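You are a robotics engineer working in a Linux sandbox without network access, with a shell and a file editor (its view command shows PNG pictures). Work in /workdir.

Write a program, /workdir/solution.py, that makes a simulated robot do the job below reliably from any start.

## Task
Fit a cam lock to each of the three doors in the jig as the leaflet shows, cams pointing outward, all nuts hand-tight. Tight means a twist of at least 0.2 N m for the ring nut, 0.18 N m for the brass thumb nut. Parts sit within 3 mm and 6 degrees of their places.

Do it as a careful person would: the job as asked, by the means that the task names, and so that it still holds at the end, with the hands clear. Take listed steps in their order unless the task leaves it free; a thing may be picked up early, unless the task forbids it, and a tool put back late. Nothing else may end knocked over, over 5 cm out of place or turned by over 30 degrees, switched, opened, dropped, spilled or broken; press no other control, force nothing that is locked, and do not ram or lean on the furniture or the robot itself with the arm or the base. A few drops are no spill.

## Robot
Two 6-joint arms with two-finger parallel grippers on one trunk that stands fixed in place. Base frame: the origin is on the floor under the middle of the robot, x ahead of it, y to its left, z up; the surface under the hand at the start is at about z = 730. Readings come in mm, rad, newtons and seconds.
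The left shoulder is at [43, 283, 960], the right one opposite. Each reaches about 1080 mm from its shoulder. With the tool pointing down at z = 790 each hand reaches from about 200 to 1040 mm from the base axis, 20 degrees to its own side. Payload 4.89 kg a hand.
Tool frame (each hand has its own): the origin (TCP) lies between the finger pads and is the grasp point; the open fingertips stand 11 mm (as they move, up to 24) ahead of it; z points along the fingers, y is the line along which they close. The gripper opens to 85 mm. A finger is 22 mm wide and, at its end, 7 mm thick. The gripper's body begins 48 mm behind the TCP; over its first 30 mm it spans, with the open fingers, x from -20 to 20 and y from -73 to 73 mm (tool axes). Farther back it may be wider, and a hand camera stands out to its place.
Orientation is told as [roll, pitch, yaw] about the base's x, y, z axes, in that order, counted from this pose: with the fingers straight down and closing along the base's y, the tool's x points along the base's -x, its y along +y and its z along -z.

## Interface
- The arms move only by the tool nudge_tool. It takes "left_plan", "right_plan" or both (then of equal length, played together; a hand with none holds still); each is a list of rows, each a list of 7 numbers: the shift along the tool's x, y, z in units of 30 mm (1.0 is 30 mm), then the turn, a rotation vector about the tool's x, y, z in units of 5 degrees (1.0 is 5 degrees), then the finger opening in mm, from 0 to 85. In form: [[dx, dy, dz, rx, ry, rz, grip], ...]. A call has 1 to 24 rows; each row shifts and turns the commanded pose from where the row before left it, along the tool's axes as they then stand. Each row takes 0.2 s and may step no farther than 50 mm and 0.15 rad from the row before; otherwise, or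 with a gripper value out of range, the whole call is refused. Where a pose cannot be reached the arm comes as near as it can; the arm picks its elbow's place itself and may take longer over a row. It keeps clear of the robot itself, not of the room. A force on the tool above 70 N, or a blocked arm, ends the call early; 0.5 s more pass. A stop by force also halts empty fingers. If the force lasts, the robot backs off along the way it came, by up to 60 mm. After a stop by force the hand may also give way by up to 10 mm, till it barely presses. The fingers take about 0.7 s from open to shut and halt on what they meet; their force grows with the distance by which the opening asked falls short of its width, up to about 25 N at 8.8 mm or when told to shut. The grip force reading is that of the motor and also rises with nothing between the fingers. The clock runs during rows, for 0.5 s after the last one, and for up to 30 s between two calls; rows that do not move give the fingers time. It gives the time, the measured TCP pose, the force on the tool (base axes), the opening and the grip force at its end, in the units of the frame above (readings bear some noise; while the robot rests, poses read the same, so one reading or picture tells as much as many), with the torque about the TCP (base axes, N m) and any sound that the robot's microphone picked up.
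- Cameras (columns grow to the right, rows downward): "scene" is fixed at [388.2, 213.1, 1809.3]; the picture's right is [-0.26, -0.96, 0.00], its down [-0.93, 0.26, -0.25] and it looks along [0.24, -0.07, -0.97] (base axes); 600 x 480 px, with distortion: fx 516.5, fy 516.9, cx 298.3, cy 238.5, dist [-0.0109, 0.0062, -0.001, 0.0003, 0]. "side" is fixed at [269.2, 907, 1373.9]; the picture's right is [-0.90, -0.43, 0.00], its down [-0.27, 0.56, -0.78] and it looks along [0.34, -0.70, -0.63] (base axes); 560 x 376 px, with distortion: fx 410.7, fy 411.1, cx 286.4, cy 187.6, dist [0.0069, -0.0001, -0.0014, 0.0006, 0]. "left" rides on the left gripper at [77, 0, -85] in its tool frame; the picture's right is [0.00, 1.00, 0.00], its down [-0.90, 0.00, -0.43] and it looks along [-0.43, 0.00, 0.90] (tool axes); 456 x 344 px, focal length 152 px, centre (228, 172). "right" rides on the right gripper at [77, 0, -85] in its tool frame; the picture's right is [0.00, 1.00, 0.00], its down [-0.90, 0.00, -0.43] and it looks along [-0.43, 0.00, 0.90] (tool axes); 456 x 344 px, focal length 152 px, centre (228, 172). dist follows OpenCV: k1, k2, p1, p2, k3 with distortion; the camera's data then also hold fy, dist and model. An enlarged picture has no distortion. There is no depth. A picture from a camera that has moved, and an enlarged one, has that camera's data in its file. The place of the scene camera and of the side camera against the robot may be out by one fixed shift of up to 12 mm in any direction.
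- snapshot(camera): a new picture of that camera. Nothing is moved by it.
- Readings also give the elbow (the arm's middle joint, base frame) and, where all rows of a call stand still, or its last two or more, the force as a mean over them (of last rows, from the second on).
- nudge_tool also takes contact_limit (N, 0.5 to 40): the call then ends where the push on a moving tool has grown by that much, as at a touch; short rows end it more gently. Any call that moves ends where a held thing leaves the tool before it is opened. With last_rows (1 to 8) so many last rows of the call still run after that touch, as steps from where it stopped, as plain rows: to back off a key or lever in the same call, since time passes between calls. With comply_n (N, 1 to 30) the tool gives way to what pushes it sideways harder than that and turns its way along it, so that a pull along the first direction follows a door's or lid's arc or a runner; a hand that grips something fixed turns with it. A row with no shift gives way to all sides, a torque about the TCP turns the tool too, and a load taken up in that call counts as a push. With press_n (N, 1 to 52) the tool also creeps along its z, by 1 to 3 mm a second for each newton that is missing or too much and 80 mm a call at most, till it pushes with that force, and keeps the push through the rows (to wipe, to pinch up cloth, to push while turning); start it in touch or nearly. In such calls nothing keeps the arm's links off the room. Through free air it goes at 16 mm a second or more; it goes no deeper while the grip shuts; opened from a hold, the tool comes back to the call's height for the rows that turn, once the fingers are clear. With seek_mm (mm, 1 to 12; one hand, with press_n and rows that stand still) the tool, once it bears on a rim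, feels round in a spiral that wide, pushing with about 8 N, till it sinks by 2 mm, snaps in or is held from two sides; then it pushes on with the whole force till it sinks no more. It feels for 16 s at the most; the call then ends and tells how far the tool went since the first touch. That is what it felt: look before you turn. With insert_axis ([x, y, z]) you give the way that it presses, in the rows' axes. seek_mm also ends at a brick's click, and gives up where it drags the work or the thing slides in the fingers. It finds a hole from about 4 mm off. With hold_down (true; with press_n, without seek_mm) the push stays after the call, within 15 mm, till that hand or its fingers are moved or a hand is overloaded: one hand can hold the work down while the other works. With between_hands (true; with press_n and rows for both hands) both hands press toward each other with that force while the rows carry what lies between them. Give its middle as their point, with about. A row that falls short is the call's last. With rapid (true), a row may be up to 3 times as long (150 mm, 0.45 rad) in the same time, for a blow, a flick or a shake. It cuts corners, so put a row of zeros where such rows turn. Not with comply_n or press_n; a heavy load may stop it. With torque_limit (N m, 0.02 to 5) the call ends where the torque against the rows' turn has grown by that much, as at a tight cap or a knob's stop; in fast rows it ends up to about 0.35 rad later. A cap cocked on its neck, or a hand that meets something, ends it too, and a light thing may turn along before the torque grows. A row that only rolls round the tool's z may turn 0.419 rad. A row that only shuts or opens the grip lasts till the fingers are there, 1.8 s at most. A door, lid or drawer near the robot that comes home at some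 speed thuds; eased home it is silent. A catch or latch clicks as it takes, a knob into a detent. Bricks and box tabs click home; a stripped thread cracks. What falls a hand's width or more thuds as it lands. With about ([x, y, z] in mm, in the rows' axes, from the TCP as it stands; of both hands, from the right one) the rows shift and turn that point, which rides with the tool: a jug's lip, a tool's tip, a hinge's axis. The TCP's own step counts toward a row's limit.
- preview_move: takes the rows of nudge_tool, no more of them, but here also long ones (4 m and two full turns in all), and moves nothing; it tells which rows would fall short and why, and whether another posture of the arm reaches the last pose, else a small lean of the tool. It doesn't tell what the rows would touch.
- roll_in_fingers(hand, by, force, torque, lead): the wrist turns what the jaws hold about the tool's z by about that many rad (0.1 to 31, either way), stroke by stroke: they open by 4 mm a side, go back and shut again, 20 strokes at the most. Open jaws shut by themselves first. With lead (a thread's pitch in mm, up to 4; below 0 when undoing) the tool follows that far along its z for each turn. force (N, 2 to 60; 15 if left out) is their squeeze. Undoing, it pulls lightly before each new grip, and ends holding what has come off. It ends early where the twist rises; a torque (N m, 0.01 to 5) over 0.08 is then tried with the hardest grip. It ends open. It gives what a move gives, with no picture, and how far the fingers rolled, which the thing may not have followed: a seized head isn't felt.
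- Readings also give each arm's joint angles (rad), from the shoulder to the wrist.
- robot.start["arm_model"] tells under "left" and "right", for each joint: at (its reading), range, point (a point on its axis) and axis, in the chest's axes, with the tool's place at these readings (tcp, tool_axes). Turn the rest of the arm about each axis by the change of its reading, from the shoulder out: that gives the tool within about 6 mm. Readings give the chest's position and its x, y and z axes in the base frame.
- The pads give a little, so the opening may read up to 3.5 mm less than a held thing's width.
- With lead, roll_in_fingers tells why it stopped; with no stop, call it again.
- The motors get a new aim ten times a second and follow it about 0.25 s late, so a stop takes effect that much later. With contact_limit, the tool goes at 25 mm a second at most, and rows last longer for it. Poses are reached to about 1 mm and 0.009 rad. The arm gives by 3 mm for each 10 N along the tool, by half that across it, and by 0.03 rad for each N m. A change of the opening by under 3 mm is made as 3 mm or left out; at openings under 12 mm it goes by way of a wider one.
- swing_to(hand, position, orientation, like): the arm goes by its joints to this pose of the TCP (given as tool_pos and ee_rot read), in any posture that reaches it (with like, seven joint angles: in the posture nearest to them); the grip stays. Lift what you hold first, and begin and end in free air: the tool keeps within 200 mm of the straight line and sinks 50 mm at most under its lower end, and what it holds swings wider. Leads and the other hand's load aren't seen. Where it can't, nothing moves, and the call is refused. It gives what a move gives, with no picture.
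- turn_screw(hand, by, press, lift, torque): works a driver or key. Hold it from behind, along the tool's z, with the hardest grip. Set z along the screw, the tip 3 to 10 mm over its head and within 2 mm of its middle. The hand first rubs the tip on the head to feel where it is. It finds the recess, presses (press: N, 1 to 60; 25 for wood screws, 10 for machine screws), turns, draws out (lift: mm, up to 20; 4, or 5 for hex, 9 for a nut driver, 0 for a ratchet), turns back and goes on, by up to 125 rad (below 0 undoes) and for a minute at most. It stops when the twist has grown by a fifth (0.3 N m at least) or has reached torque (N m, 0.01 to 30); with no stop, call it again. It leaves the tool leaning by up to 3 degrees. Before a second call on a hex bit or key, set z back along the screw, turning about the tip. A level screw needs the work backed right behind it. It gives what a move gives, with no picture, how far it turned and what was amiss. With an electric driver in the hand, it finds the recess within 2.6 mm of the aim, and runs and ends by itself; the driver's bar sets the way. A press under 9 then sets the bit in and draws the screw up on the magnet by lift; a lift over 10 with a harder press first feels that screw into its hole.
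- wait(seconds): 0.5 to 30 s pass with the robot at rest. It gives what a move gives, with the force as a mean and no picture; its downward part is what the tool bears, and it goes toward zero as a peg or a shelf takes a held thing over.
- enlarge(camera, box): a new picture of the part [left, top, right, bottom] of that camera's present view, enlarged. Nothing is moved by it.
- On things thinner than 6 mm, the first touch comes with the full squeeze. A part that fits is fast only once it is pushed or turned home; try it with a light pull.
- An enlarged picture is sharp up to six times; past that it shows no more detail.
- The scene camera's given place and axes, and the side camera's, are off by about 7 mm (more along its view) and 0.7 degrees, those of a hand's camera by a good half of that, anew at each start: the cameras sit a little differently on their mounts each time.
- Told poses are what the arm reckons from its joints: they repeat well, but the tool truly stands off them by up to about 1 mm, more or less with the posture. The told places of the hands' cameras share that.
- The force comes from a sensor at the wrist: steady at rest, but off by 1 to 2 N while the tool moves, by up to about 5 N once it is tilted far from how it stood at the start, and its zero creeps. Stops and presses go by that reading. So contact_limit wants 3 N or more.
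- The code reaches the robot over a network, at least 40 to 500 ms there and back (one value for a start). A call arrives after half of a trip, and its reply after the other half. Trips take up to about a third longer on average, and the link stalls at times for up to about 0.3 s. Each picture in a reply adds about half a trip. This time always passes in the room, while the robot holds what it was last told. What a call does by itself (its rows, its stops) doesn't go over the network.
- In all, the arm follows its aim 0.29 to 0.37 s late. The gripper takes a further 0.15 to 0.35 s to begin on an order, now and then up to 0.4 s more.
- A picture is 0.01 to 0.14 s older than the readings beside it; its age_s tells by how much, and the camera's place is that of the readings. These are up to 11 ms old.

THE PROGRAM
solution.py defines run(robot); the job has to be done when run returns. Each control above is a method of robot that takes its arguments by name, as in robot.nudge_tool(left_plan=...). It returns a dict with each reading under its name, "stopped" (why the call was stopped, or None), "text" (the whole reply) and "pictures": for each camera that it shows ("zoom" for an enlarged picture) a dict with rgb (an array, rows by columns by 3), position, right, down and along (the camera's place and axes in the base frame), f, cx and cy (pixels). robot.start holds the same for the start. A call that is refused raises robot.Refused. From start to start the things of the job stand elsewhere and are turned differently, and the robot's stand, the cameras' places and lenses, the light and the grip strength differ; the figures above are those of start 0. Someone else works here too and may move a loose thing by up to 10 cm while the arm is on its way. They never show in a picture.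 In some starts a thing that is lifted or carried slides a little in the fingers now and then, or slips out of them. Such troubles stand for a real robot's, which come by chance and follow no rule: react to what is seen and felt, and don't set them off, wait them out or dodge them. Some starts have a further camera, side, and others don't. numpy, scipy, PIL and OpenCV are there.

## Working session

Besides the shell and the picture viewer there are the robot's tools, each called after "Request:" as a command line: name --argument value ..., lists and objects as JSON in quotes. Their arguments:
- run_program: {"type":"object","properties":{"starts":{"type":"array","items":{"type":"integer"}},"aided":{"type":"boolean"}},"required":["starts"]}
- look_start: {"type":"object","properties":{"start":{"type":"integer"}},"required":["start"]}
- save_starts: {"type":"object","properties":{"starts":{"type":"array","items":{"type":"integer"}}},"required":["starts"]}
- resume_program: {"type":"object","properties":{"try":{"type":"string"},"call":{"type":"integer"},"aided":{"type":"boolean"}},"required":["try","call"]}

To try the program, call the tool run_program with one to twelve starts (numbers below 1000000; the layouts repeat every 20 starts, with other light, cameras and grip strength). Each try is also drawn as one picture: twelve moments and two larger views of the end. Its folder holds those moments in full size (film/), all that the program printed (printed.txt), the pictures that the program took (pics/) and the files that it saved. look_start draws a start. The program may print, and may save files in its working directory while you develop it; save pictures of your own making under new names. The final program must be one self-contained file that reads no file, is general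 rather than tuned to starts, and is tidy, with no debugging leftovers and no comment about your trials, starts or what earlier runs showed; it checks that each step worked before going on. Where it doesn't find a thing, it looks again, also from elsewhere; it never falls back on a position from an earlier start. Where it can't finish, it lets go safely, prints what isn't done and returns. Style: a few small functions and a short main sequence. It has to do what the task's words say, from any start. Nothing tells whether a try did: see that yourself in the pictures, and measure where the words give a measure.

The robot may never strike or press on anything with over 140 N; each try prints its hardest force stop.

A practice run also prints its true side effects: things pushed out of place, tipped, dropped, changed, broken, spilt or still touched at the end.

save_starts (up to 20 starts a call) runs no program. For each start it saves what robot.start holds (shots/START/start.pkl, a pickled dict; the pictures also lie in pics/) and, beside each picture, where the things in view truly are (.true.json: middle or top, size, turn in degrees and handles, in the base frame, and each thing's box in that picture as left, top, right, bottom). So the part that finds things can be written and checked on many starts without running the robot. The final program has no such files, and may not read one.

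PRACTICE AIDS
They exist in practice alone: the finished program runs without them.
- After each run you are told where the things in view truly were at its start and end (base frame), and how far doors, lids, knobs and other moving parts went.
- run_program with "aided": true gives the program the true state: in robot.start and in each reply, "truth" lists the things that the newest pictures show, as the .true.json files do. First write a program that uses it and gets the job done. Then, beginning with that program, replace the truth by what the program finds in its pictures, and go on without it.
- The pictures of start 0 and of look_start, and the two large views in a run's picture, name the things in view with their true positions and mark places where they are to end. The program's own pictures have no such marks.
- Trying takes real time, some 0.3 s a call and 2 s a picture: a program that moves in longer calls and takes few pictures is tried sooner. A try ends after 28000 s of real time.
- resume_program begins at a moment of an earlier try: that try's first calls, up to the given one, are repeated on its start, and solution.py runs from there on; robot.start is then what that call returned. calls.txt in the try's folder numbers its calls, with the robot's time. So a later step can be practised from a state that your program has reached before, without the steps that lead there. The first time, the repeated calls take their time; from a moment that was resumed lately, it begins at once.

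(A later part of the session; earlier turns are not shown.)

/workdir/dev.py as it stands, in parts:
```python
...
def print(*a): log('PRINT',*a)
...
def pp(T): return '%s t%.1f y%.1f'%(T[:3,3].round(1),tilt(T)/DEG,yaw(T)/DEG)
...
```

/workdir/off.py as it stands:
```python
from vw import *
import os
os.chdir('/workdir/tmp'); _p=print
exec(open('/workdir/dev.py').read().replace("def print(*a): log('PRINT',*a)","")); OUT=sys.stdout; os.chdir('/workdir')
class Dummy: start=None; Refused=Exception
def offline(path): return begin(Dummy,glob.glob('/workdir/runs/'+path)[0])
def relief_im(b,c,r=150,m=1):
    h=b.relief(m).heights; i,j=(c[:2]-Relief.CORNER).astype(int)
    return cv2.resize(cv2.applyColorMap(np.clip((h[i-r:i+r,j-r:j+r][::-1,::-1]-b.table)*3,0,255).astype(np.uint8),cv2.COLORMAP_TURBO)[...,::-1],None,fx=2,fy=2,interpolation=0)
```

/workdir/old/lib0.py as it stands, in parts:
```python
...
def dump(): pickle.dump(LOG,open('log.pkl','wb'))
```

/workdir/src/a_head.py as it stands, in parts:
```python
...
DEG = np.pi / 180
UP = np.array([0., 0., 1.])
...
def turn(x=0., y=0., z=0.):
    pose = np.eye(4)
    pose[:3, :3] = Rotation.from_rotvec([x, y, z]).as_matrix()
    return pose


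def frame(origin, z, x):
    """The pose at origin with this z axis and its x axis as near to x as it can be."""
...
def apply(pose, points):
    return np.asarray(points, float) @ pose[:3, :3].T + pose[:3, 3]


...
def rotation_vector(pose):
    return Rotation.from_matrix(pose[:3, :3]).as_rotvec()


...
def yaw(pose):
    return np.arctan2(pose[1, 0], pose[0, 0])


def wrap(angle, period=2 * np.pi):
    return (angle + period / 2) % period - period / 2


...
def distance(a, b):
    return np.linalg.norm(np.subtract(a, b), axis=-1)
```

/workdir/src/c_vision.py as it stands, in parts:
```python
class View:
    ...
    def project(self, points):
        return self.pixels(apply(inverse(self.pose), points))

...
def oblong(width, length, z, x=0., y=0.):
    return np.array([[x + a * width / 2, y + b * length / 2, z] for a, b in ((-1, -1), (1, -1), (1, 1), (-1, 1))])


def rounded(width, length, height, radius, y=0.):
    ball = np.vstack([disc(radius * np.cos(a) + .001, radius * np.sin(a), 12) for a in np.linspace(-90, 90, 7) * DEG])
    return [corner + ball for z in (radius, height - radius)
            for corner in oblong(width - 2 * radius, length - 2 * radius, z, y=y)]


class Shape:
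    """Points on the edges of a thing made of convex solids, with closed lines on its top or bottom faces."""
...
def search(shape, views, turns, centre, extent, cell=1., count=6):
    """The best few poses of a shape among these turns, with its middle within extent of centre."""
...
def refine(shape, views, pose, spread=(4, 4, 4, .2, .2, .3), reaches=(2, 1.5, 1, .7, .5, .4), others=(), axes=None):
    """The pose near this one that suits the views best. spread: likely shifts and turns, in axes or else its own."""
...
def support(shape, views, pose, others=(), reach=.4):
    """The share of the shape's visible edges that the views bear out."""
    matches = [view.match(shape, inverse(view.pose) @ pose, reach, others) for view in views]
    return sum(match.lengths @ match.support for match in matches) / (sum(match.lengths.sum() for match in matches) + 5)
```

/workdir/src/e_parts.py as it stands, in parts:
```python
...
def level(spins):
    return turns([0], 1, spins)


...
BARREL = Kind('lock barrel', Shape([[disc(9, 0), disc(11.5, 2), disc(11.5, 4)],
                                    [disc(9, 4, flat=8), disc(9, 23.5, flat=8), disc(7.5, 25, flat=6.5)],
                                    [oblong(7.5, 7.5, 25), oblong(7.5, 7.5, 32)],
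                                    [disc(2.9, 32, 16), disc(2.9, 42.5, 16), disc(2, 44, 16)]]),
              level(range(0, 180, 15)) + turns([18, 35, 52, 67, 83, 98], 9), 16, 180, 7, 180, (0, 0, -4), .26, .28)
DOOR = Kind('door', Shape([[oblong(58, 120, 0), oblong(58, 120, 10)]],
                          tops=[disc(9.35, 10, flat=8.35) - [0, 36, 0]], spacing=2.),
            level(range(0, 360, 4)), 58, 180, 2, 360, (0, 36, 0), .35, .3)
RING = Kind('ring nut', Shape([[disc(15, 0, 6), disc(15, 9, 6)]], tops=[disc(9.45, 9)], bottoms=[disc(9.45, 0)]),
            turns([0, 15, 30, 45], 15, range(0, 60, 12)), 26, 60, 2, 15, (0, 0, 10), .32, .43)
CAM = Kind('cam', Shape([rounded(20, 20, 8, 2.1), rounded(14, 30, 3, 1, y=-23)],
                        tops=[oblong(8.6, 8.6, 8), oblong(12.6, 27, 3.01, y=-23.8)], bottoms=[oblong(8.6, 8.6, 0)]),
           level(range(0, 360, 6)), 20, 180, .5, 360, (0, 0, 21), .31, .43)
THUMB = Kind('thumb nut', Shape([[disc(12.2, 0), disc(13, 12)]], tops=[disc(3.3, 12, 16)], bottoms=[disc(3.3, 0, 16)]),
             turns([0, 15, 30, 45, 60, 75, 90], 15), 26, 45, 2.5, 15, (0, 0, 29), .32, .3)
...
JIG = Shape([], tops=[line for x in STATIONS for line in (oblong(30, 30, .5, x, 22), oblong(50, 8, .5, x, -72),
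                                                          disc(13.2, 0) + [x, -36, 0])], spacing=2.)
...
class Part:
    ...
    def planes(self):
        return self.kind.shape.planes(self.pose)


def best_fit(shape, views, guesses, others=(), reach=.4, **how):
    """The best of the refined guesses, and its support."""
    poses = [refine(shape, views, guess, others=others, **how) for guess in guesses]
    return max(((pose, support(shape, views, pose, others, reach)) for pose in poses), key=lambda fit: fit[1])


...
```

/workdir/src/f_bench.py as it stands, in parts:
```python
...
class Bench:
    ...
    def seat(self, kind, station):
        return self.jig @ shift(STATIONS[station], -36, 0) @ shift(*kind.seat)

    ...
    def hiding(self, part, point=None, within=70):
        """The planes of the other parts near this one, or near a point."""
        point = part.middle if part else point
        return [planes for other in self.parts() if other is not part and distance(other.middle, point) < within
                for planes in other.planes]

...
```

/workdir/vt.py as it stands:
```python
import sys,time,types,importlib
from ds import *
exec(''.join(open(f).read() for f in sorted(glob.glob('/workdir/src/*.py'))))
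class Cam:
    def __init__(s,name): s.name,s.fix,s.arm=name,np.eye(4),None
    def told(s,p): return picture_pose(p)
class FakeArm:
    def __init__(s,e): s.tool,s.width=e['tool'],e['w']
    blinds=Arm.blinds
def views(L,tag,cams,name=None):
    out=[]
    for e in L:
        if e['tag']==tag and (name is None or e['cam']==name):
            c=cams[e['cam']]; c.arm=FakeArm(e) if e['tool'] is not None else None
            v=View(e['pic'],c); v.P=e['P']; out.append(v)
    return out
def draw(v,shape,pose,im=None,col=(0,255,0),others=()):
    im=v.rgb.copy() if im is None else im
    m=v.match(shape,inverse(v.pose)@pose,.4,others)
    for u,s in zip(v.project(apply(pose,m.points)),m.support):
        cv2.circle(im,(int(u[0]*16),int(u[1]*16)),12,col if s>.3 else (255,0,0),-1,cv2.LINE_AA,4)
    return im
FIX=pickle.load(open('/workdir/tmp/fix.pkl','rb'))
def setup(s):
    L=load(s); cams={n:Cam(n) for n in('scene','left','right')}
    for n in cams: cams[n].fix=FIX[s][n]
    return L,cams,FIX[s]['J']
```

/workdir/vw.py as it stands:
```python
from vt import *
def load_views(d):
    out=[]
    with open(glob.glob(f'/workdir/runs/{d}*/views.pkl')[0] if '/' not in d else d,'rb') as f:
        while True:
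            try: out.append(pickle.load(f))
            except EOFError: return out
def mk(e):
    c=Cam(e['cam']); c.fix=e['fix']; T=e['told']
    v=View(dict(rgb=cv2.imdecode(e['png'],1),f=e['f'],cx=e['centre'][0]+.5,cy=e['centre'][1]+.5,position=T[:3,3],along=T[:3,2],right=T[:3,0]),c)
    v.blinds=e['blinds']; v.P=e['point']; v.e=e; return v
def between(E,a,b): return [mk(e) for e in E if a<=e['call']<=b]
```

View /workdir/tmp/m.png

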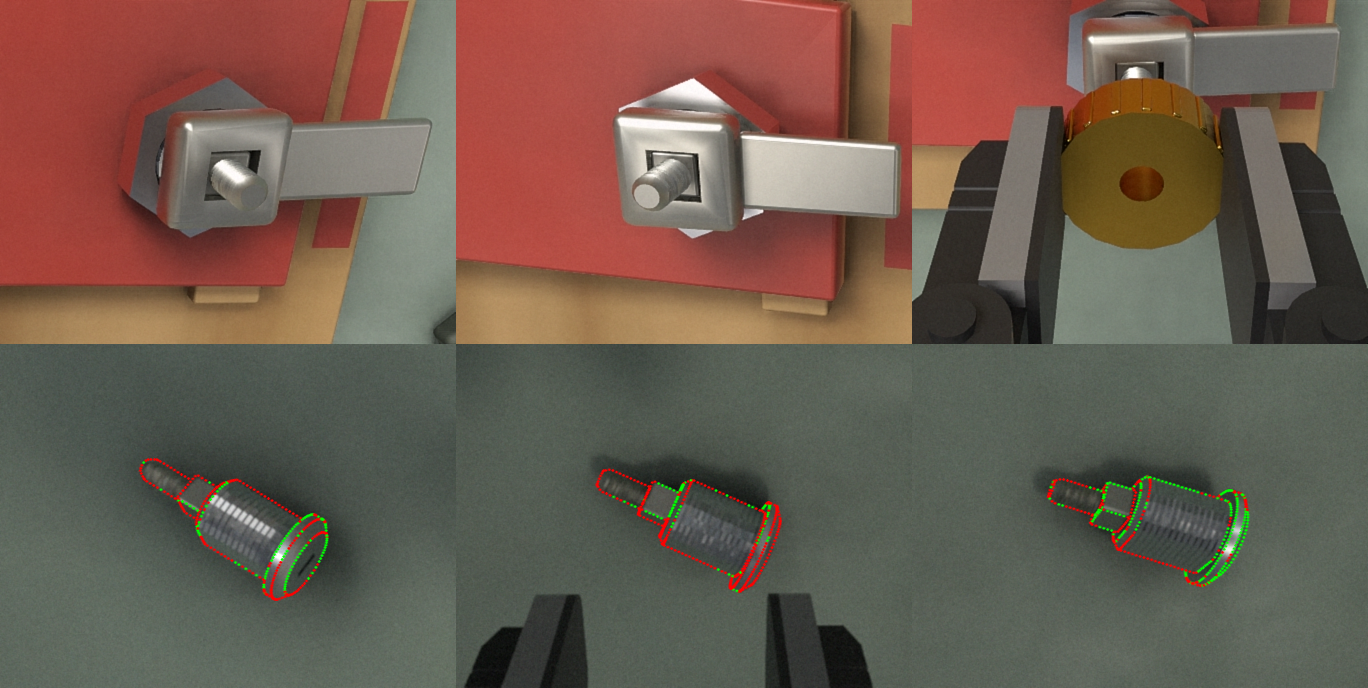

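```bash
cd /workdir; python3 - <<'EOF'
import re,glob,collections
import numpy as np
S=collections.defaultdict(list)
for f in glob.glob('runs/0[12]*/out.txt'):
    for l in open(f):
        m=re.search(r'locate (lock barrel|door|ring nut|cam|thumb nut) (NONE|.*true d\[(.*?)\]).*\[([\d.]+)\]$',l)
        if m:
            ok='NONE' if m[2]=='NONE' else 'true' if np.linalg.norm([float(x) for x in m[3].split()][:2])<3 else 'off'
            S[m[1],ok].append(float(m[4]))
for k,v in sorted(S.items()):
    v=sorted(v); print(k,len(v),v[:8] if k[1]=='true' else v[::-1][:12],np.median(v))
EOF
grep -h -B3 -A3 "seek_mm" runs/022*/out.txt | grep -v "^--" | cut -c1-210 | grep -v locate | head -50
```

```text
('cam', 'NONE') 3 [0.18, 0.17, 0.17] 0.17
('cam', 'true') 34 [0.39, 0.45, 0.46, 0.47, 0.47, 0.48, 0.49, 0.5] 0.52
('door', 'NONE') 15 [0.21, 0.18, 0.18, 0.18, 0.18, 0.18, 0.18, 0.17, 0.16, 0.16, 0.16, 0.16] 0.17
('door', 'true') 69 [0.46, 0.48, 0.48, 0.49, 0.5, 0.5, 0.5, 0.5] 0.6
('lock barrel', 'NONE') 44 [0.26, 0.25, 0.25, 0.21, 0.2, 0.2, 0.2, 0.2, 0.2, 0.19, 0.19, 0.19] 0.18
('lock barrel', 'true') 178 [0.26, 0.26, 0.28, 0.28, 0.28, 0.29, 0.3, 0.3] 0.44
('ring nut', 'NONE') 1 [0.17] 0.17
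('ring nut', 'true') 50 [0.37, 0.38, 0.39, 0.39, 0.42, 0.42, 0.42, 0.42] 0.62
('thumb nut', 'NONE') 14 [0.29, 0.28, 0.26, 0.26, 0.26, 0.25, 0.25, 0.24, 0.24, 0.24, 0.24, 0.23] 0.245
('thumb nut', 'true') 38 [0.34, 0.38, 0.39, 0.39, 0.39, 0.4, 0.43, 0.43] 0.56
734 1321 seat [-0.44 -0.04  0.  ] y0.5 [-0.44 -0.04  0.  ] y0.5 [0.55]
736 1323 hold [-0.02 -0.12 -0.18] [-0.01 -0.51  0.01] [0.53, 0.53] w 20.0
741 1334   > nudge_tool {'contact_limit': 4} ['stopped in row 20 (right hand): CONTACT']
742 1343   > nudge_tool {'press_n': 8, 'seek_mm': 3} ['the right tool went since the first touch: [-1.2, 1.8, -0.2]', 'stopped in row 3 (right hand): it sank and bears again, or is held from two sides; the comm
742 1343 mounted, gap -0.48 [518.9 112.9 797.8] F[ 0.6 -0.8  2. ] T[ 0.05 -0.04 -0.01] w20.0/21
751 1353 DONE cam 0 door z756 y0 barrel z768 y6 cam z775 y2 t3 ring z765 y-11
768 1389 seat [ 1.67 -3.12  0.  ] y0.0 [ 1.67 -3.12  0.  ] y0.0 [0.45]
770 1392 hold [ 0.15 -0.02  0.15] [ 0.01 -0.18  0.  ] [0.47, 0.55] w 25.6
775 1400   > nudge_tool {'contact_limit': 4} ['stopped in row 9 (left hand): CONTACT']
776 1406   > nudge_tool {'press_n': 8, 'seek_mm': 3} ['the left tool went since the first touch: [-2.0, 2.2, -5.1]', 'stopped in row 3 (left hand): it sank and bears again, or is held from two sides; the comman
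776 1406 mounted, gap 6.6 [717.8 143.  815. ] F[0.9 0.3 2.4] T[-0.07 -0.02 -0.02] w24.3/21
777 1410 spin 212 z814.3 F [0.1 0.3 3.9] T-0.02 w24.3
782 1426 spin 315 z810.5 F [0.6 0.4 4.5] T-0.02 w24.3
849 1577 seat [ 0.47 -2.33  0.  ] y0.0 [ 0.47 -2.33  0.  ] y0.0 [0.41]
851 1580 hold [-0.2  -0.   -0.03] [ 0.01  0.56 -0.  ] [0.49, 0.51] w 26.4
856 1589   > nudge_tool {'contact_limit': 4} ['stopped in row 9 (left hand): CONTACT']
857 1598   > nudge_tool {'press_n': 8, 'seek_mm': 3} ['the left tool went since the first touch: [-4.4, 0.8, 0.5]', 'stopped in row 3 (left hand): it sank and bears again, or is held from two sides; the command
857 1598 mounted, gap 7.08 [615.  126.6 813.1] F[1.  1.7 2.2] T[ 0.02  0.08 -0.07] w26.4/21
858 1605 spin 199 z811.6 F [3.4 0.1 1.5] T-0.02 w26.4
863 1623 spin 315 z808.9 F [2.9 0.1 2. ] T-0.02 w25.9
748 1436 seat [ 0.15 -0.15  0.  ] y0.3 [ 0.15 -0.15  0.  ] y0.3 [0.56]
750 1438 hold [ 0.1   0.08 -0.1 ] [-0.   -0.52  0.01] [0.53, 0.54] w 20.0
755 1450   > nudge_tool {'contact_limit': 4} ['stopped in row 20 (left hand): CONTACT']
756 1457   > nudge_tool {'press_n': 8, 'seek_mm': 3} ['the left tool went since the first touch: [-2.5, 1.5, 0.4]', 'stopped in row 3 (left hand): it sank and bears again, or is held from two sides; the command
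756 1457 mounted, gap 0.62 [572.1 235.7 795.6] F[ 2.3 -0.4  0.2] T[-0.09  0.08  0.03] w20.0/25
765 1466 DONE cam 1 barrel z768 y2 door z756 y0 cam z775 y2 t4 ring z765 y-151
783 1500 seat [0.14 0.71 0.  ] y-0.3 [0.14 0.71 0.  ] y-0.3 [0.51]
785 1502 hold [-0.05  0.1   0.08] [ 0.    0.38 -0.01] [0.55, 0.56] w 20.0
790 1514   > nudge_tool {'contact_limit': 4} ['stopped in row 19 (left hand): CONTACT']
791 1521   > nudge_tool {'press_n': 8, 'seek_mm': 3} ['the left tool went since the first touch: [-1.7, -1.2, 0.0]', 'stopped in row 3 (left hand): it sank and bears again, or is held from two sides; the comman
791 1521 mounted, gap 0.6 [476.2 260.5 796.2] F[1.  2.3 0.3] T[-0.11  0.05  0.03] w20.0/25
800 1531 DONE cam 2 barrel z768 y1 door z756 y-1 cam z775 y0 ring z765 y-109
770 1246 seat [-0.39 -0.3   0.  ] y0.3 [-0.39 -0.3   0.  ] y0.3 [0.47]
772 1248 hold [-0.16 -0.11 -0.05] [-0.01 -0.1   0.01] [0.44, 0.44] w 20.3
777 1258   > nudge_tool {'contact_limit': 4} ['stopped in row 19 (right hand): CONTACT']
778 1265   > nudge_tool {'press_n': 8, 'seek_mm': 3} ['the right tool went since the first touch: [-1.8, -1.6, -4.5]', 'stopped in row 3 (right hand): it sank and bears again, or is held from two sides; the com
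778 1265 mounted, gap 0.29 [680.  108.8 795.3] F[ 0.3  1.7 -0.2] T[-0.1  -0.07 -0.01] w19.9/36
787 1273 DONE cam 2 barrel z768 y3 door z756 y0 cam z775 y2 t2 ring z765 y148
803 1302 seat [ 0.04 -0.51  0.  ] y0.0 [ 0.04 -0.51  0.  ] y0.0 [0.65]
805 1304 hold [ 0.25 -0.24  0.26] [-0.01  0.27  0.  ] [0.49, 0.5] w 26.5
810 1312   > nudge_tool {'contact_limit': 4} ['stopped in row 8 (left hand): CONTACT']
811 1316   > nudge_tool {'press_n': 8, 'seek_mm': 3} ['the left tool went since the first touch: [0.6, -0.6, -5.1]', 'stopped in row 3 (left hand): it sank and bears again, or is held from two sides; the comman
811 1316 mounted, gap 6.61 [680.3 309.3 811.4] F[ 0.2 -0.1  0.9] T[-0.01  0.01 -0.02] w26.5/37
812 1320 spin 203 z810.8 F [-0.4  0.6  5.1] T-0.01 w26.5
817 1337 spin 315 z810.1 F [0.  1.1 2.6] T0.01 w26.5
203 368 seat [ 0.02 -0.06  0.  ] y0.0 [-0.13 -0.89  0.51] y0.1 [0.3]
205 370 hold [0.04 0.46 0.26] [-0.    0.46 -0.27] [0.59, 0.58] w 58.0
210 382   > nudge_tool {'contact_limit': 4} ['stopped in row 21 (left hand): CONTACT']
211 387   > nudge_tool {'press_n': 8, 'seek_mm': 3} ['the left tool went since the first touch: [-0.6, -1.6, -19.7]', 'stopped in row 3 (left hand): it sank and bears again, or is held from two sides; the comma
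211 387 mounted, gap -0.45 [644.8 237.9 772.9] F[-0.5  0.9  2.1] T[-0.15 -0.05  0.01] w58.0/23
```

```bash
cd /workdir; grep -E "seat|DONE|locate (cam|thumb)|END" runs/022_start100/out.txt | sed -n '14,60p' | cut -c1-170; ls runs/022_start100/*.pkl | tr '\n' ' '
```

```text
317 556 seat [ 0.56 -1.34  0.  ] y0.0 [ 0.56 -1.34  0.  ] y0.0 [0.39]
392 712 PRINT Trying again: the ring nut is not on its seat.
443 778 DONE ring nut 2 barrel z768 y2 door z756 y0 ring z765 y-4
458 802 seat [-1.18 -1.29  0.  ] y0.0 [-1.18 -1.29  0.  ] y0.0 [0.38]
535 964 DONE ring nut 1 barrel z768 y-1 door z756 y0 ring z765 y-18
550 989 seat [-1.01 -0.27  0.  ] y0.0 [-1.01 -0.27  0.  ] y0.0 [0.4]
624 1151 DONE ring nut 0 door z756 y-1 barrel z768 y5 ring z765 y-12
630 1159 locate cam [696.2 -17.9 749.9] t6.5 y-90.3 | true d[-0.2 -0.1 -0.9] y-90.0 t0 [0.39]
639 1176 seat [ 0.57 -2.46  0.  ] y0.8 [ 0.57 -2.46  0.  ] y0.8 [0.36]
654 1199 locate cam [721.2 128.  774.3] t11.5 y13.0 | true d[-0.2  0.  -0.3] y11.0 t10 [0.46]
655 1199 DONE cam 2 cam z774 y2 t10 barrel z768 y2 door z756 y0 ring z765 y-4
661 1209 locate cam [696.2 -79.9 749.5] t4.1 y-90.2 | true d[-0.2 -0.1 -0.5] y-90.0 t0 [0.45]
670 1226 seat [ 0.5  -1.82  0.  ] y-0.4 [ 0.5  -1.82  0.  ] y-0.4 [0.4]
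685 1249 locate cam [621.7 112.  774.9] t7.3 y10.6 | true d[0.3 0.  0.1] y9.0 t4 [0.48]
686 1249 DONE cam 1 barrel z768 y-1 door z756 y0 cam z775 y0 t4 ring z765 y-18
692 1257 locate cam [ 696.2 -142.   749.5] t0.4 y-89.3 | true d[-0.2 -0.  -0.5] y-90.0 t0 [0.5]
709 1284 locate cam NONE [0.17]
722 1300 locate cam [ 682.2 -111.1  741.1] t2.5 y-78.9 | true d[-1.2 -0.9  0.9] y-78.0 t0 [0.53]
734 1321 seat [-0.44 -0.04  0.  ] y0.5 [-0.44 -0.04  0.  ] y0.5 [0.55]
750 1353 locate cam [522.   98.9 774.7] t5.1 y11.6 | true d[ 0.  -0.9  0.3] y11.0 t3 [0.54]
751 1353 DONE cam 0 door z756 y0 barrel z768 y6 cam z775 y2 t3 ring z765 y-11
759 1370 locate thumb nut [564.6  30.4 738.9] t17.4 y-2.9 | true d[-0.6 -0.4 -0.9] y11.0 t18 [0.39]
759 1370 locate thumb nut [572.1 -17.9 744.4] t4.5 y1.2 | true d[-0.1 -0.1 -0.4] y-90.0 t0 [0.34]
768 1389 seat [ 1.67 -3.12  0.  ] y0.0 [ 1.67 -3.12  0.  ] y0.0 [0.45]
830 1549 locate thumb nut [717.  142.6 785.7] t2.0 y-2.4 | true d[ 0.   0.4 -0.7] y143.0 t0 [0.39]
831 1549 DONE thumb nut 2 cam z775 y0 barrel z768 y0 door z756 y-1 ring z765 y-5 brass z785 y134
837 1557 locate thumb nut [571.9 -17.8 744.8] t2.0 y2.5 | true d[ 0.1 -0.2 -0.8] y-90.0 t0 [0.43]
849 1577 seat [ 0.47 -2.33  0.  ] y0.0 [ 0.47 -2.33  0.  ] y0.0 [0.41]
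911 1739 locate thumb nut [618.2 126.8 785.5] t1.3 y-1.2 | true d[-0.2  0.2 -0.5] y-34.0 t0 [0.43]
912 1739 DONE thumb nut 1 barrel z768 y-3 door z756 y-1 cam z775 y-3 brass z785 y-43 ring z765 y-20
918 1748 locate thumb nut [ 572.  -142.1  744.6] t1.3 y0.1 | true d[-0.   0.1 -0.6] y-90.0 t0 [0.44]
926 1762 seat [-0.81 -0.18  0.  ] y0.0 [-0.81 -0.18  0.  ] y0.0 [0.4]
989 1918 locate thumb nut [519.2 110.8 785.3] t1.1 y2.5 | true d[-0.2  0.2 -0.3] y-31.0 t0 [0.39]
990 1918 DONE thumb nut 0 door z756 y-1 barrel z768 y3 cam z775 y2 ring z765 y-13 brass z785 y-40
992 1923 END 0 door z756 y-1 barrel z768 y3 cam z775 y2 ring z765 y-13 brass z785 y-40
993 1923 END 1 barrel z768 y-3 door z756 y-1 cam z775 y-3 brass z785 y-43 ring z765 y-19
994 1923 END 2 cam z775 y0 barrel z768 y0 door z756 y-1 ring z765 y-5 brass z785 y134
runs/022_start100/state_133.pkl runs/022_start100/state_166.pkl runs/022_start100/state_202.pkl runs/022_start100/state_236.pkl runs/022_start100/state_299.pkl runs/022_start100/state_443.pkl runs/022_start100/state_48.pkl runs/022_start100/state_535.pkl runs/022_start100/state_624.pkl runs/022_start100/state_655.pkl runs/022_start100/state_686.pkl runs/022_start100/state_751.pkl runs/022_start100/state_83.pkl runs/022_start100/state_831.pkl runs/022_start100/state_912.pkl runs/022_start100/state_990.pkl runs/022_start100/views.pkl 
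```

```bash
cd /workdir; cat > t18.py <<'EOF'
from vw import *
import sys
for run in sys.argv[1:]:
    last=None; out=[]
    for e in load_views(run):
        j=[t for t in e['truth'] or [] if 'jig' in t['name']]
        if j:
            k=(tuple(j[0]['centre'][:2]),j[0]['yaw'])
            if k!=last: out.append('%d:%s'%(e['call'],'%.0f,%.0f,%.0f'%(*k[0],k[1]))); last=k
    print(run,len(out),' '.join(out[:25]))
EOF
OMP_NUM_THREADS=1 python3 t18.py 022_start100 022_start106 022_start107 022_start108 022_start109; sed -n '/^317 /,/^400 /p' runs/022_start100/out.txt | cut -c1-150
```

```text
022_start100 1 3:613,162,9
022_start106 1 3:565,201,166
022_start107 1 3:717,210,-90
022_start108 1 3:555,195,-155
022_start109 1 3:674,42,-143
317 556 seat [ 0.56 -1.34  0.  ] y0.0 [ 0.56 -1.34  0.  ] y0.0 [0.39]
319 558 hold [ 0.17 -0.04  0.07] [-0.01  0.16 -0.  ] [0.64, 0.65] w 25.9
324 569   > nudge_tool {'contact_limit': 4} ['stopped in row 22 (left hand): CONTACT']
324 569 mounted, gap 9.46 [718.2 142.9 795.6] F[-0.2 -0.3  1.5] T[ 0.06 -0.06  0.  ] w25.9/21
325 574 spin 212 z794.9 F [-0.1  0.8  3.8] T0.01 w25.9
330 589 spin 300 z793.0 F [0.2 0.1 3.9] T0.01 w25.9
335 603 spin 300 z792.2 F [0.9 0.1 3.9] T0.01 w25.9
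340 618 spin 300 z789.6 F [-2.4  0.4  2.7] T0.00 w25.9
345 632 spin 300 z789.6 F [ 0.  -0.1  4.1] T0.00 w25.9
350 647 spin 300 z787.7 F [0.2 0.1 4.2] T-0.01 w25.9
355 661 spin 300 z786.7 F [0.1 0.  4.2] T-0.01 w25.9
360 674   > nudge_tool {'press_n': 4, 'torque_limit': 0.08} ['stopped in row 15 (left hand): the torque grew by the amount asked; the commanded pose i
360 674 spin 300 z786.0 F [1.3 0.2 0.8] T-0.33 w25.9
365 683 spin -28 z785.9 F [0.3 0.  1.1] T-0.03 w25.9
366 683 barrel err 0.13 [0.59] true d[-0.1  0.7 -0.9] y-171.0 t0 jig 9.4
367 684 spin -3 z785.9 F [-0.2  0.1  0.6] T-0.02 w25.9
368 684 barrel err 1.1 [0.59] true d[-0.1  0.6 -1. ] y-168.0 t0 jig 9.4
369 686 spin -2 z785.9 F [0.  0.2 1.1] T0.00 w25.9
370 686 barrel err 7.11 [0.58] true d[-0.1  0.7 -1. ] y-166.0 t0 jig 9.4
371 688 spin 4 z785.9 F [-0.1 -0.2  1.5] T-0.03 w25.9
372 688 barrel err 0.99 [0.58] true d[-0.   0.6 -1. ] y-170.0 t0 jig 9.4
373 691 spin -2 z785.9 F [1.1 0.3 1.2] T-0.03 w25.9
374 691 barrel err 6.31 [0.59] true d[-0.1  0.7 -1. ] y-168.0 t0 jig 9.4
375 692 spin 3 z785.9 F [-0.2  0.3  0.9] T-0.03 w25.9
376 692 barrel err 0.59 [0.59] true d[-0.   0.6 -1. ] y-171.0 t0 jig 9.4
377 694 spin -2 z785.9 F [0.3 0.4 0.9] T-0.04 w25.9
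379 697 spin 7 z785.7 F [-3.5  1.3 13.7] T0.04 w25.9
380 698 spin 7 z785.5 F [-4.4  1.4 15.6] T0.15 w25.9
381 699 spin 7 z785.1 F [-4.4  1.1 15.6] T0.35 w26.4
382 700 spin 3 z785.1 F [-4.1  1.  13.4] T0.43 w26.4
382 700 TIGHT ring nut 0.43 26.4 20.2
384 703 barrel err 0.5 [0.57] true d[-0.1 -0.2 -1. ] y-170.0 t0 jig 9.4
392 712 locate ring nut [718.2 142.9 764.9] t4.2 y5.8 | true d[-0.2 -0.9  0.1] y4.0 t0 [0.42]
392 712 PRINT Trying again: the ring nut is not on its seat.
400 722 locate ring nut [718.5 142.4 765.3] t1.1 y4.3 | true d[-0.5 -0.4 -0.3] y4.0 t0 [0.55]
```

```bash
cd /workdir; cat > t19.py <<'EOF'
from off import *
for run,st in (('022_start100',624),('022_start106',None),('022_start107',None)):
    st=st or max(int(f.split('_')[-1][:-4]) for f in glob.glob(f'runs/{run}/state_*'))
    b=offline(f'{run}/state_{st}.pkl'); E=load_views(run)
    for side in ('right','left'):
        V=[mk(e) for e in E if e['by']=='calibrate' and e['cam']==side]
        fix=[a for a in b.arms if a.side==side][0].camera.fix
        for v in V: v.camera.fix=fix
        print(run,side,len(V),fix[:3,3],rotation_vector(fix)/DEG,[round(support(JIG,[v],b.jig),2) for v in V])
        jig=refine(JIG,V,b.jig,(2,2,2,.001,.001,.01)); print('   jig',(jig-b.jig)[:3,3],[round(support(JIG,[v],jig),2) for v in V])
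b=offline('022_start100/state_751.pkl'); E=load_views('022_start100')
V=[v for v in between(E,762,768) if v.e['by']=='close_views']; print(len(V))
base=b.fitted[2][CAM]; others=b.hiding(base)
pose,s=best_fit(CAM.shape,V,[base.pose],others,spread=(1,1,.5,.01,.01,.05),reaches=(2,1.5,1,.7,.5,.4))
print(pp(base.pose),pp(pose),s,apply(pose,[0,0,8]),b.seat(THUMB,2)[:3,3])
bar=b.fitted[2][BARREL]; p2,s=best_fit(BARREL.shape,V,[bar.pose],b.hiding(bar),spread=(1,1,.5,.01,.01,.05)); print(pp(bar.pose),pp(p2),s)
from PIL import Image
Image.fromarray(np.vstack([np.hstack([draw(v,CAM.shape,pose,others=others) for v in V]),np.hstack([draw(v,BARREL.shape,p2,others=b.hiding(bar)) for v in V])])).save('tmp/m.png')
EOF
OMP_NUM_THREADS=1 python3 t19.py
```

```text
022_start100 right 7 [ 2.27 -2.67  6.74] [ 0.09 -0.16  0.04] [np.float64(0.63), np.float64(0.55), np.float64(0.64), np.float64(0.58), np.float64(0.58), np.float64(0.57), np.float64(0.41)]
   jig [ 0.22  0.3  -0.17] [np.float64(0.66), np.float64(0.7), np.float64(0.78), np.float64(0.69), np.float64(0.75), np.float64(0.76), np.float64(0.77)]
022_start100 left 7 [-2.7  -2.02 -4.49] [ 0.01  0.06 -0.37] [np.float64(0.62), np.float64(0.5), np.float64(0.64), np.float64(0.47), np.float64(0.61), np.float64(0.61), np.float64(0.51)]
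   jig [-0.22 -0.29  0.17] [np.float64(0.7), np.float64(0.74), np.float64(0.78), np.float64(0.68), np.float64(0.73), np.float64(0.72), np.float64(0.76)]
022_start106 right 7 [0.22 2.48 2.04] [ 0.1   0.03 -0.19] [np.float64(0.63), np.float64(0.67), np.float64(0.58), np.float64(0.62), np.float64(0.59), np.float64(0.62), np.float64(0.65)]
   jig [ 0.33 -0.04 -0.25] [np.float64(0.65), np.float64(0.7), np.float64(0.69), np.float64(0.63), np.float64(0.68), np.float64(0.66), np.float64(0.73)]
022_start106 left 7 [-1.14  0.1  -1.19] [0.03 0.14 0.19] [np.float64(0.69), np.float64(0.72), np.float64(0.64), np.float64(0.71), np.float64(0.67), np.float64(0.72), np.float64(0.64)]
   jig [-0.33  0.04  0.24] [np.float64(0.69), np.float64(0.78), np.float64(0.72), np.float64(0.74), np.float64(0.74), np.float64(0.77), np.float64(0.72)]
022_start107 right 7 [ 4.47 -1.49  0.47] [ 0.09  0.29 -0.35] [np.float64(0.64), np.float64(0.69), np.float64(0.72), np.float64(0.66), np.float64(0.6), np.float64(0.76), np.float64(0.72)]
   jig [-0.08  0.05 -0.51] [np.float64(0.65), np.float64(0.75), np.float64(0.77), np.float64(0.72), np.float64(0.66), np.float64(0.79), np.float64(0.73)]
022_start107 left 7 [ 3.92 -2.9  10.22] [-0.2  -0.09 -0.04] [np.float64(0.66), np.float64(0.64), np.float64(0.75), np.float64(0.6), np.float64(0.7), np.float64(0.7), np.float64(0.64)]
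   jig [ 0.08 -0.05  0.53] [np.float64(0.68), np.float64(0.72), np.float64(0.79), np.float64(0.74), np.float64(0.76), np.float64(0.78), np.float64(0.71)]
2
[717.7 142.  772.7] t11.5 y13.0 [718.  142.  772.6] t11.6 y13.2 0.4515566875361571 [719.16 140.91 780.41] [717.51 144.05 778.99]
[718.  141.5 746.7] t0.1 y11.1 [718.5 141.8 746.7] t0.2 y11.1 0.389415159893008
```

View /workdir/tmp/m.png

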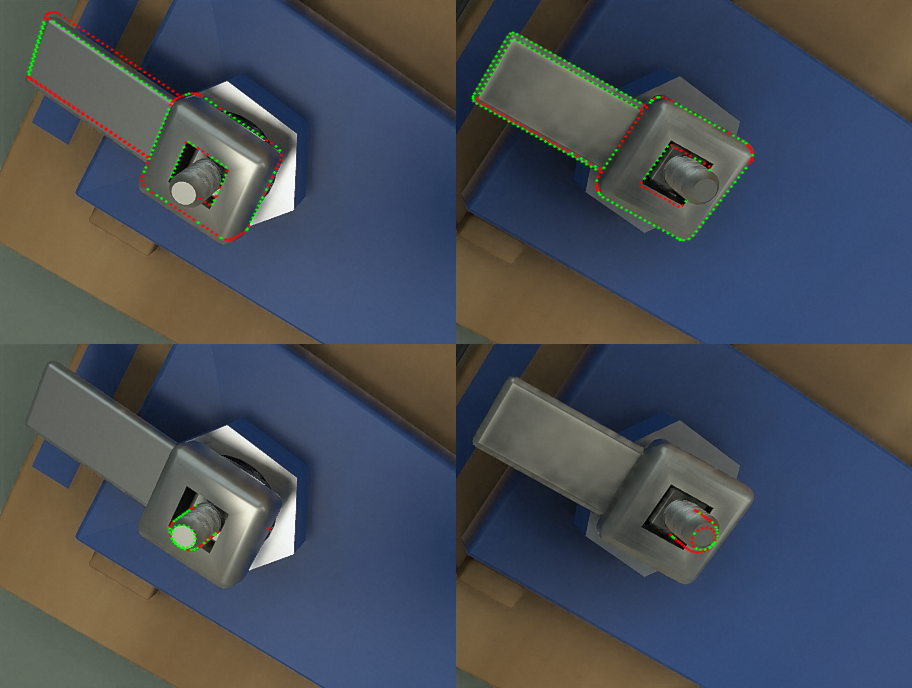

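```bash
cd /workdir; python3 - <<'EOF'
import re,glob,collections
import numpy as np
for f in sorted(glob.glob('runs/02[0-2]*/out.txt')):
    E=[];D=collections.defaultdict(list); prev=None; T=[]
    for l in open(f):
        m=re.search(r'barrel err (\S+) \[(.*?)\] true .* y(\S+) t\d+ jig (\S+)',l)
        if m:
            t=(float(m[3])-float(m[4])+90)%180-90; E.append(float(m[1])-t)
            if prev=='T': T.append('%.0f>%.0f(%.1f)'%(last,t,float(m[1])))
            last=t; prev=None
        if 'TIGHT ring' in l: prev='T'
        m=re.search(r'(DONE (ring nut|thumb nut)|END) (\d).*barrel z\d+ y(\S+)',l)
        if m: D[m[3]].append(m[4])
    if E: print(f[5:17],len(E),'mean %.1f sd %.1f max %.1f'%(np.mean(E),np.std(E),np.abs(E).max()),dict(D),' '.join(T[:12]))
EOF
cat > t20.py <<'EOF'
from off import *
ims=[]
for run,calls in (('022_start100',(368,370,374)),('022_start108',None),('022_start109',None)):
    E=[e for e in load_views(run) if e['by']=='barrel_error']
    E=[e for e in E if e['call'] in calls] if calls else E[1:30:10]
    ims.append(np.hstack([mk(e).rgb for e in E]))
from PIL import Image
Image.fromarray(np.vstack(ims)).save('tmp/m.png')
EOF
OMP_NUM_THREADS=1 python3 t20.py
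```

```text
021_start66/ 3 mean 0.1 sd 0.4 max 0.7 {'2': ['0']} 2>0(-0.0)
022_start100 27 mean 0.5 sd 2.3 max 4.5 {'2': ['2', '0', '0'], '1': ['-1', '-3', '-3'], '0': ['5', '3', '3']} -0>1(0.5) 2>2(1.1) 2>-1(-0.7) 6>5(0.6)
022_start106 14 mean -0.0 sd 1.4 max 2.9 {'0': ['3', '2', '2'], '1': ['1', '0', '0'], '2': ['0', '-1', '-1']} 4>3(1.1) 2>1(0.4) 2>0(-1.0)
022_start107 18 mean 0.5 sd 2.0 max 4.4 {'0': ['2', '1', '1'], '1': ['-1', '-3', '-3'], '2': ['2', '1', '1']} 4>2(0.4) 3>-1(-0.8) -0>2(0.3)
022_start108 57 mean -0.5 sd 2.8 max 5.3 {'0': ['4', '3'], '1': ['5', '4'], '2': ['3']} 2>3(0.6) 5>0(-4.3) 4>2(4.6) 5>4(0.7) 6>4(7.9) 6>3(8.1) 6>4(8.2) 6>4(7.5) 6>5(8.9) 8>6(9.4) 5>5(8.6) 7>6(10.1)
022_start109 88 mean -0.5 sd 2.3 max 5.0 {'0': ['2', '1', '1'], '1': ['5', '4', '4'], '2': ['4', '3', '3']} 4>2(1.1) 5>4(7.1) 7>5(7.4) 7>6(8.3) 7>7(8.1) 5>5(7.4) 7>5(7.8) 7>5(7.4) 7>7(8.0) 6>5(1.2) 5>5(7.7) 8>5(7.7)
```

View /workdir/tmp/m.png

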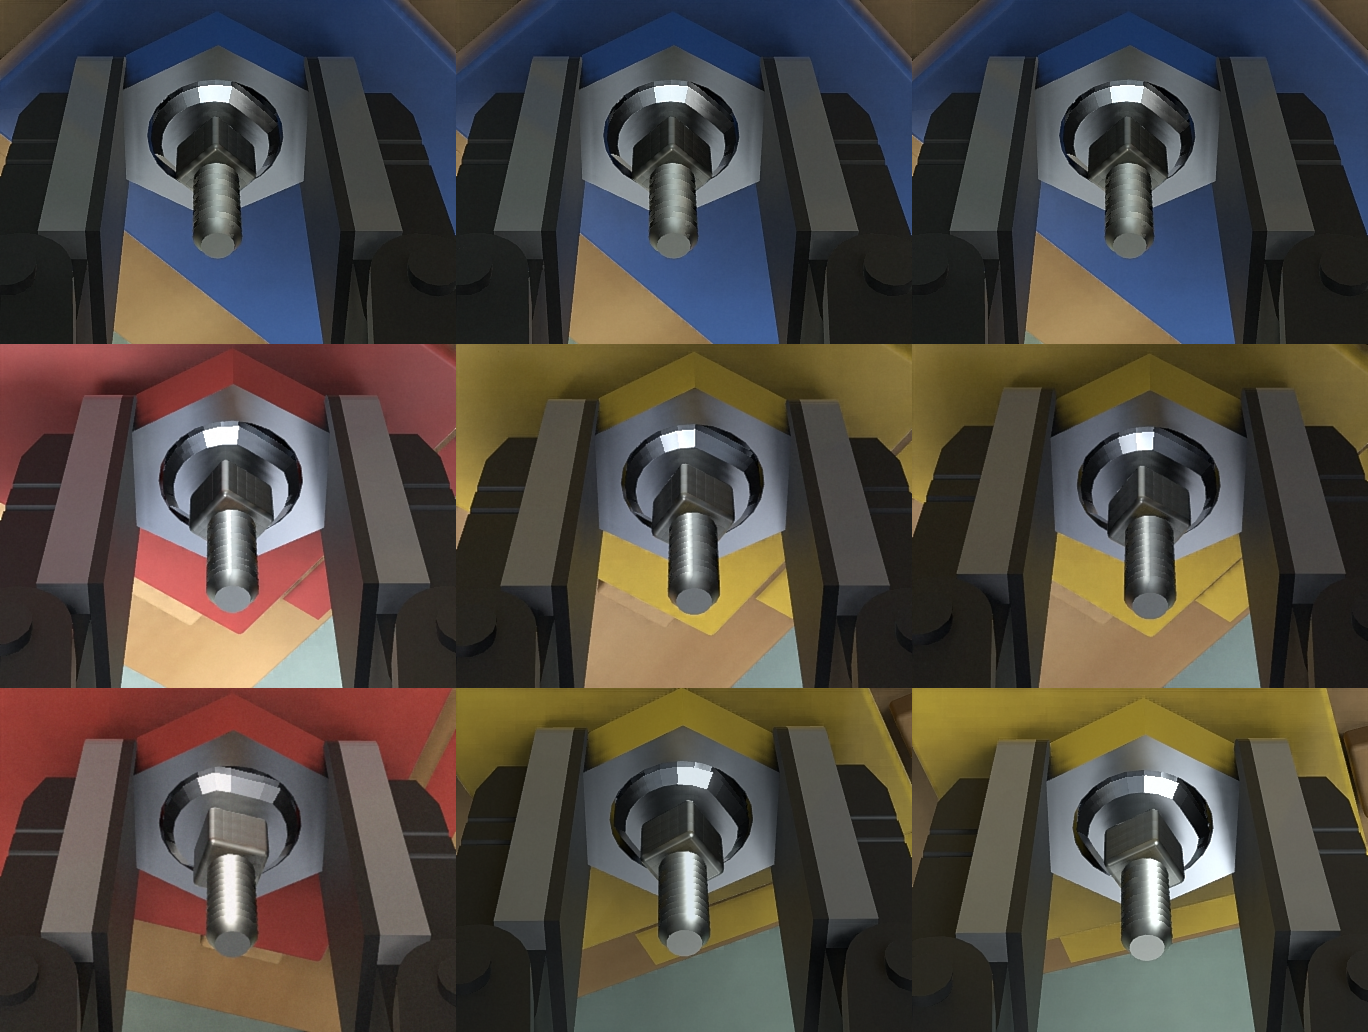

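```bash
cd /workdir; cat > t20.py <<'EOF'
from off import *
import time
SQ={k:Shape(s,spacing=.5) for k,s in dict(
 sq75=[[oblong(7.5,7.5,25),oblong(7.5,7.5,32)]],
 sq8=[[oblong(8,8,25),oblong(8,8,32)]],
 rd=[[c+[0,0,24] for c in rounded(8,8,8,.8)]]).items()}
R={}
for run in ('022_start100','022_start106','022_start107','022_start108','022_start109'):
    st=max(int(f.split('_')[-1][:-4]) for f in glob.glob(f'runs/{run}/state_*'))
    b=offline(f'{run}/state_{st}.pkl')
    E=[e for e in load_views(run) if e['by']=='barrel_error']
    for e in E[::max(1,len(E)//12)]:
        v=mk(e); s=min(range(3),key=lambda s:distance(b.seat(BARREL,s)[:2,3],e['point'][:2])); seat=b.seat(BARREL,s)
        t=min([t for t in e['truth'] if 'barrel' in t['name']],key=lambda t:distance(t['centre'][:2],e['point'][:2]))
        true=wrap(t['yaw']-yaw(b.jig)/DEG,180)
        others=RING.shape.planes(frame(np.r_[e['tool'][:2,3],b.seat(RING,s)[2,3]],UP,e['tool'][:3,1]))+b.fitted[s][DOOR].planes
        g=[frame(b.fitted[s][BARREL].pose[:3,3],UP,seat[:3,0])@sp for sp in level(range(-24,25,8))]
        pose,_=best_fit(BARREL.shape,[v],g,others,spread=(1,1,.3,.003,.003,.1),reaches=(2,1.5,1,.7,.5,.4,.3))
        err=lambda p:wrap(yaw(p)-yaw(seat),np.pi)/DEG-true
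        R.setdefault('old',[]).append(err(pose))
        stud=[BARREL.shape.planes(pose)[3]]
        for k,sh in SQ.items():
            p,_=best_fit(sh,[v],[pose@sp for sp in level((-8,-4,0,4,8))],others+stud,reach=.3,spread=(.3,.3,.1,.001,.001,.3),reaches=(.7,.5,.4,.3,.3))
            R.setdefault(k,[]).append(err(p))
        p,_=best_fit(BARREL.shape,[v],[pose@sp for sp in level(range(-8,9,1))],others,reach=.3,spread=(.3,.3,.1,.001,.001,.1),reaches=(.4,.3))
        R.setdefault('fine',[]).append(err(p))
for k,v in R.items(): v=np.array(v); print(k,len(v),'%.1f %.1f %.1f'%(v.mean(),v.std(),np.abs(v).max()),np.rint(v).astype(int).tolist())
EOF
OMP_NUM_THREADS=1 python3 t20.py
```

```text
old 74 0.2 2.2 4.8 [1, 3, 4, 0, -1, 5, 0, 1, 1, 1, 1, 1, -3, -4, 0, -1, 2, -3, 1, 0, 0, -1, -1, 0, 3, 0, 0, -1, 1, -1, -1, -1, 1, 4, 0, 4, 0, 4, 1, 1, 4, 2, -1, -3, 0, -2, 2, 0, 4, 2, 3, 2, -4, -4, -1, 1, -5, -4, -5, 0, 4, 2, 3, -1, -2, -1, 1, 2, -1, -4, 1, 1, -1, 2]
sq75 74 -0.6 2.3 4.7 [4, 3, 3, 1, -2, 4, -3, 3, 3, 3, -2, -2, -3, -3, 0, 0, 0, -2, 1, 2, 2, -2, 1, 1, 2, 1, 1, -3, -1, 0, 0, -2, -1, -1, -1, -1, -1, -1, 2, -3, -3, -3, -2, -2, -2, -2, -3, 2, -3, -2, 3, -3, -1, -3, 5, -3, 2, -3, -3, 0, 1, 0, 3, -2, -2, -3, 2, -4, -3, -3, -3, -4, -3, 3]
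sq8 74 0.7 3.3 9.1 [-4, -4, 4, 6, -3, -4, -4, 4, 3, 3, 3, 4, -3, 1, -2, -2, -2, 4, -3, -2, -2, -3, 2, 2, 9, 3, 4, 2, -2, -1, -2, 5, -2, -2, -3, -3, -3, -3, 4, 4, 4, 4, 4, 5, 5, 4, 4, 4, 3, 4, 4, 2, 1, 2, 0, 2, 1, 0, 4, 2, 1, 2, 4, -2, -2, -4, -5, 4, -4, -4, -3, -5, -4, 4]
rd 74 0.2 2.0 5.6 [-2, -3, -3, 2, -3, 2, -1, -1, -2, -2, 1, 0, -1, 0, 0, 0, 0, -4, 0, 0, 0, 0, 1, 3, 4, 3, 4, 0, -1, -1, 1, 0, 1, 1, 0, 1, -1, 1, 0, 1, 1, 1, 2, 1, 2, 1, -4, -5, -1, 3, 0, 0, 0, 0, 1, 1, 0, 0, -1, 0, 2, 1, 5, 1, -2, 1, 6, -3, 0, 4, 1, -1, -3, 1]
fine 74 -0.2 2.1 4.9 [-1, -1, -1, -1, -1, 3, 3, -3, 2, 2, 0, 1, -4, -3, 0, -1, 0, -1, 1, 2, 2, 0, 1, 0, 1, 0, 1, -3, 0, -1, -1, 2, -1, 4, -1, 3, -1, -1, 1, -1, -1, -1, -1, -1, 2, -3, -2, 1, 2, 2, 0, 1, -5, -4, 4, 1, -4, -3, -3, -2, 5, 2, 3, -2, -2, -3, 0, 2, -3, -2, -1, -2, -2, 2]
```

```bash
cd /workdir; cat > t20.py <<'EOF'
from off import *
import time
D=[]
for run in ('022_start100','022_start106','022_start107','022_start108','022_start109'):
    st=max(int(f.split('_')[-1][:-4]) for f in glob.glob(f'runs/{run}/state_*'))
    b=offline(f'{run}/state_{st}.pkl')
    E=[e for e in load_views(run) if e['by']=='barrel_error']
    for e in E[::max(1,len(E)//12)]:
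        v=mk(e); s=min(range(3),key=lambda s:distance(b.seat(BARREL,s)[:2,3],e['point'][:2])); seat=b.seat(BARREL,s)
        t=min([t for t in e['truth'] if 'barrel' in t['name']],key=lambda t:distance(t['centre'][:2],e['point'][:2]))
        true=wrap(t['yaw']-yaw(b.jig)/DEG,180)
        others=RING.shape.planes(frame(np.r_[e['tool'][:2,3],b.seat(RING,s)[2,3]],UP,e['tool'][:3,1]))+b.fitted[s][DOOR].planes
        g=[frame(b.fitted[s][BARREL].pose[:3,3],UP,seat[:3,0])@turn(z=true*DEG)]
        pose,_=best_fit(BARREL.shape,[v],g,others,spread=(1,1,.3,.003,.003,.0001),reaches=(2,1.5,1,.7,.5,.4,.3))
        D.append((e,pose,others,wrap(yaw(pose)-yaw(e['tool']),np.pi/2)/DEG))
pickle.dump(D,open('tmp/sq.pkl','wb'))
D.sort(key=lambda d:d[3]); ims=[]
for e,pose,others,a in D[::6][:12]:
    v=mk(e); c=v.project(apply(pose,[0,0,28])); k=3
    M=np.array([[k,0,200-k*c[0]],[0,k,200-k*c[1]]]); im=cv2.warpAffine(v.rgb,M,(400,400),flags=cv2.INTER_CUBIC)
    for z in (25,32):
        for p in v.project(apply(pose,oblong(8,8,z))): cv2.circle(im,tuple(int(x) for x in M@np.r_[p,1]),2,(0,255,0),-1)
    cv2.putText(im,'%.0f'%a,(5,25),0,.8,(255,255,0),2); ims.append(im)
from PIL import Image
Image.fromarray(np.vstack([np.hstack(ims[i:i+4]) for i in (0,4,8)])).save('tmp/m.png')
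EOF
OMP_NUM_THREADS=1 python3 t20.py
```

```text
(no output)
```

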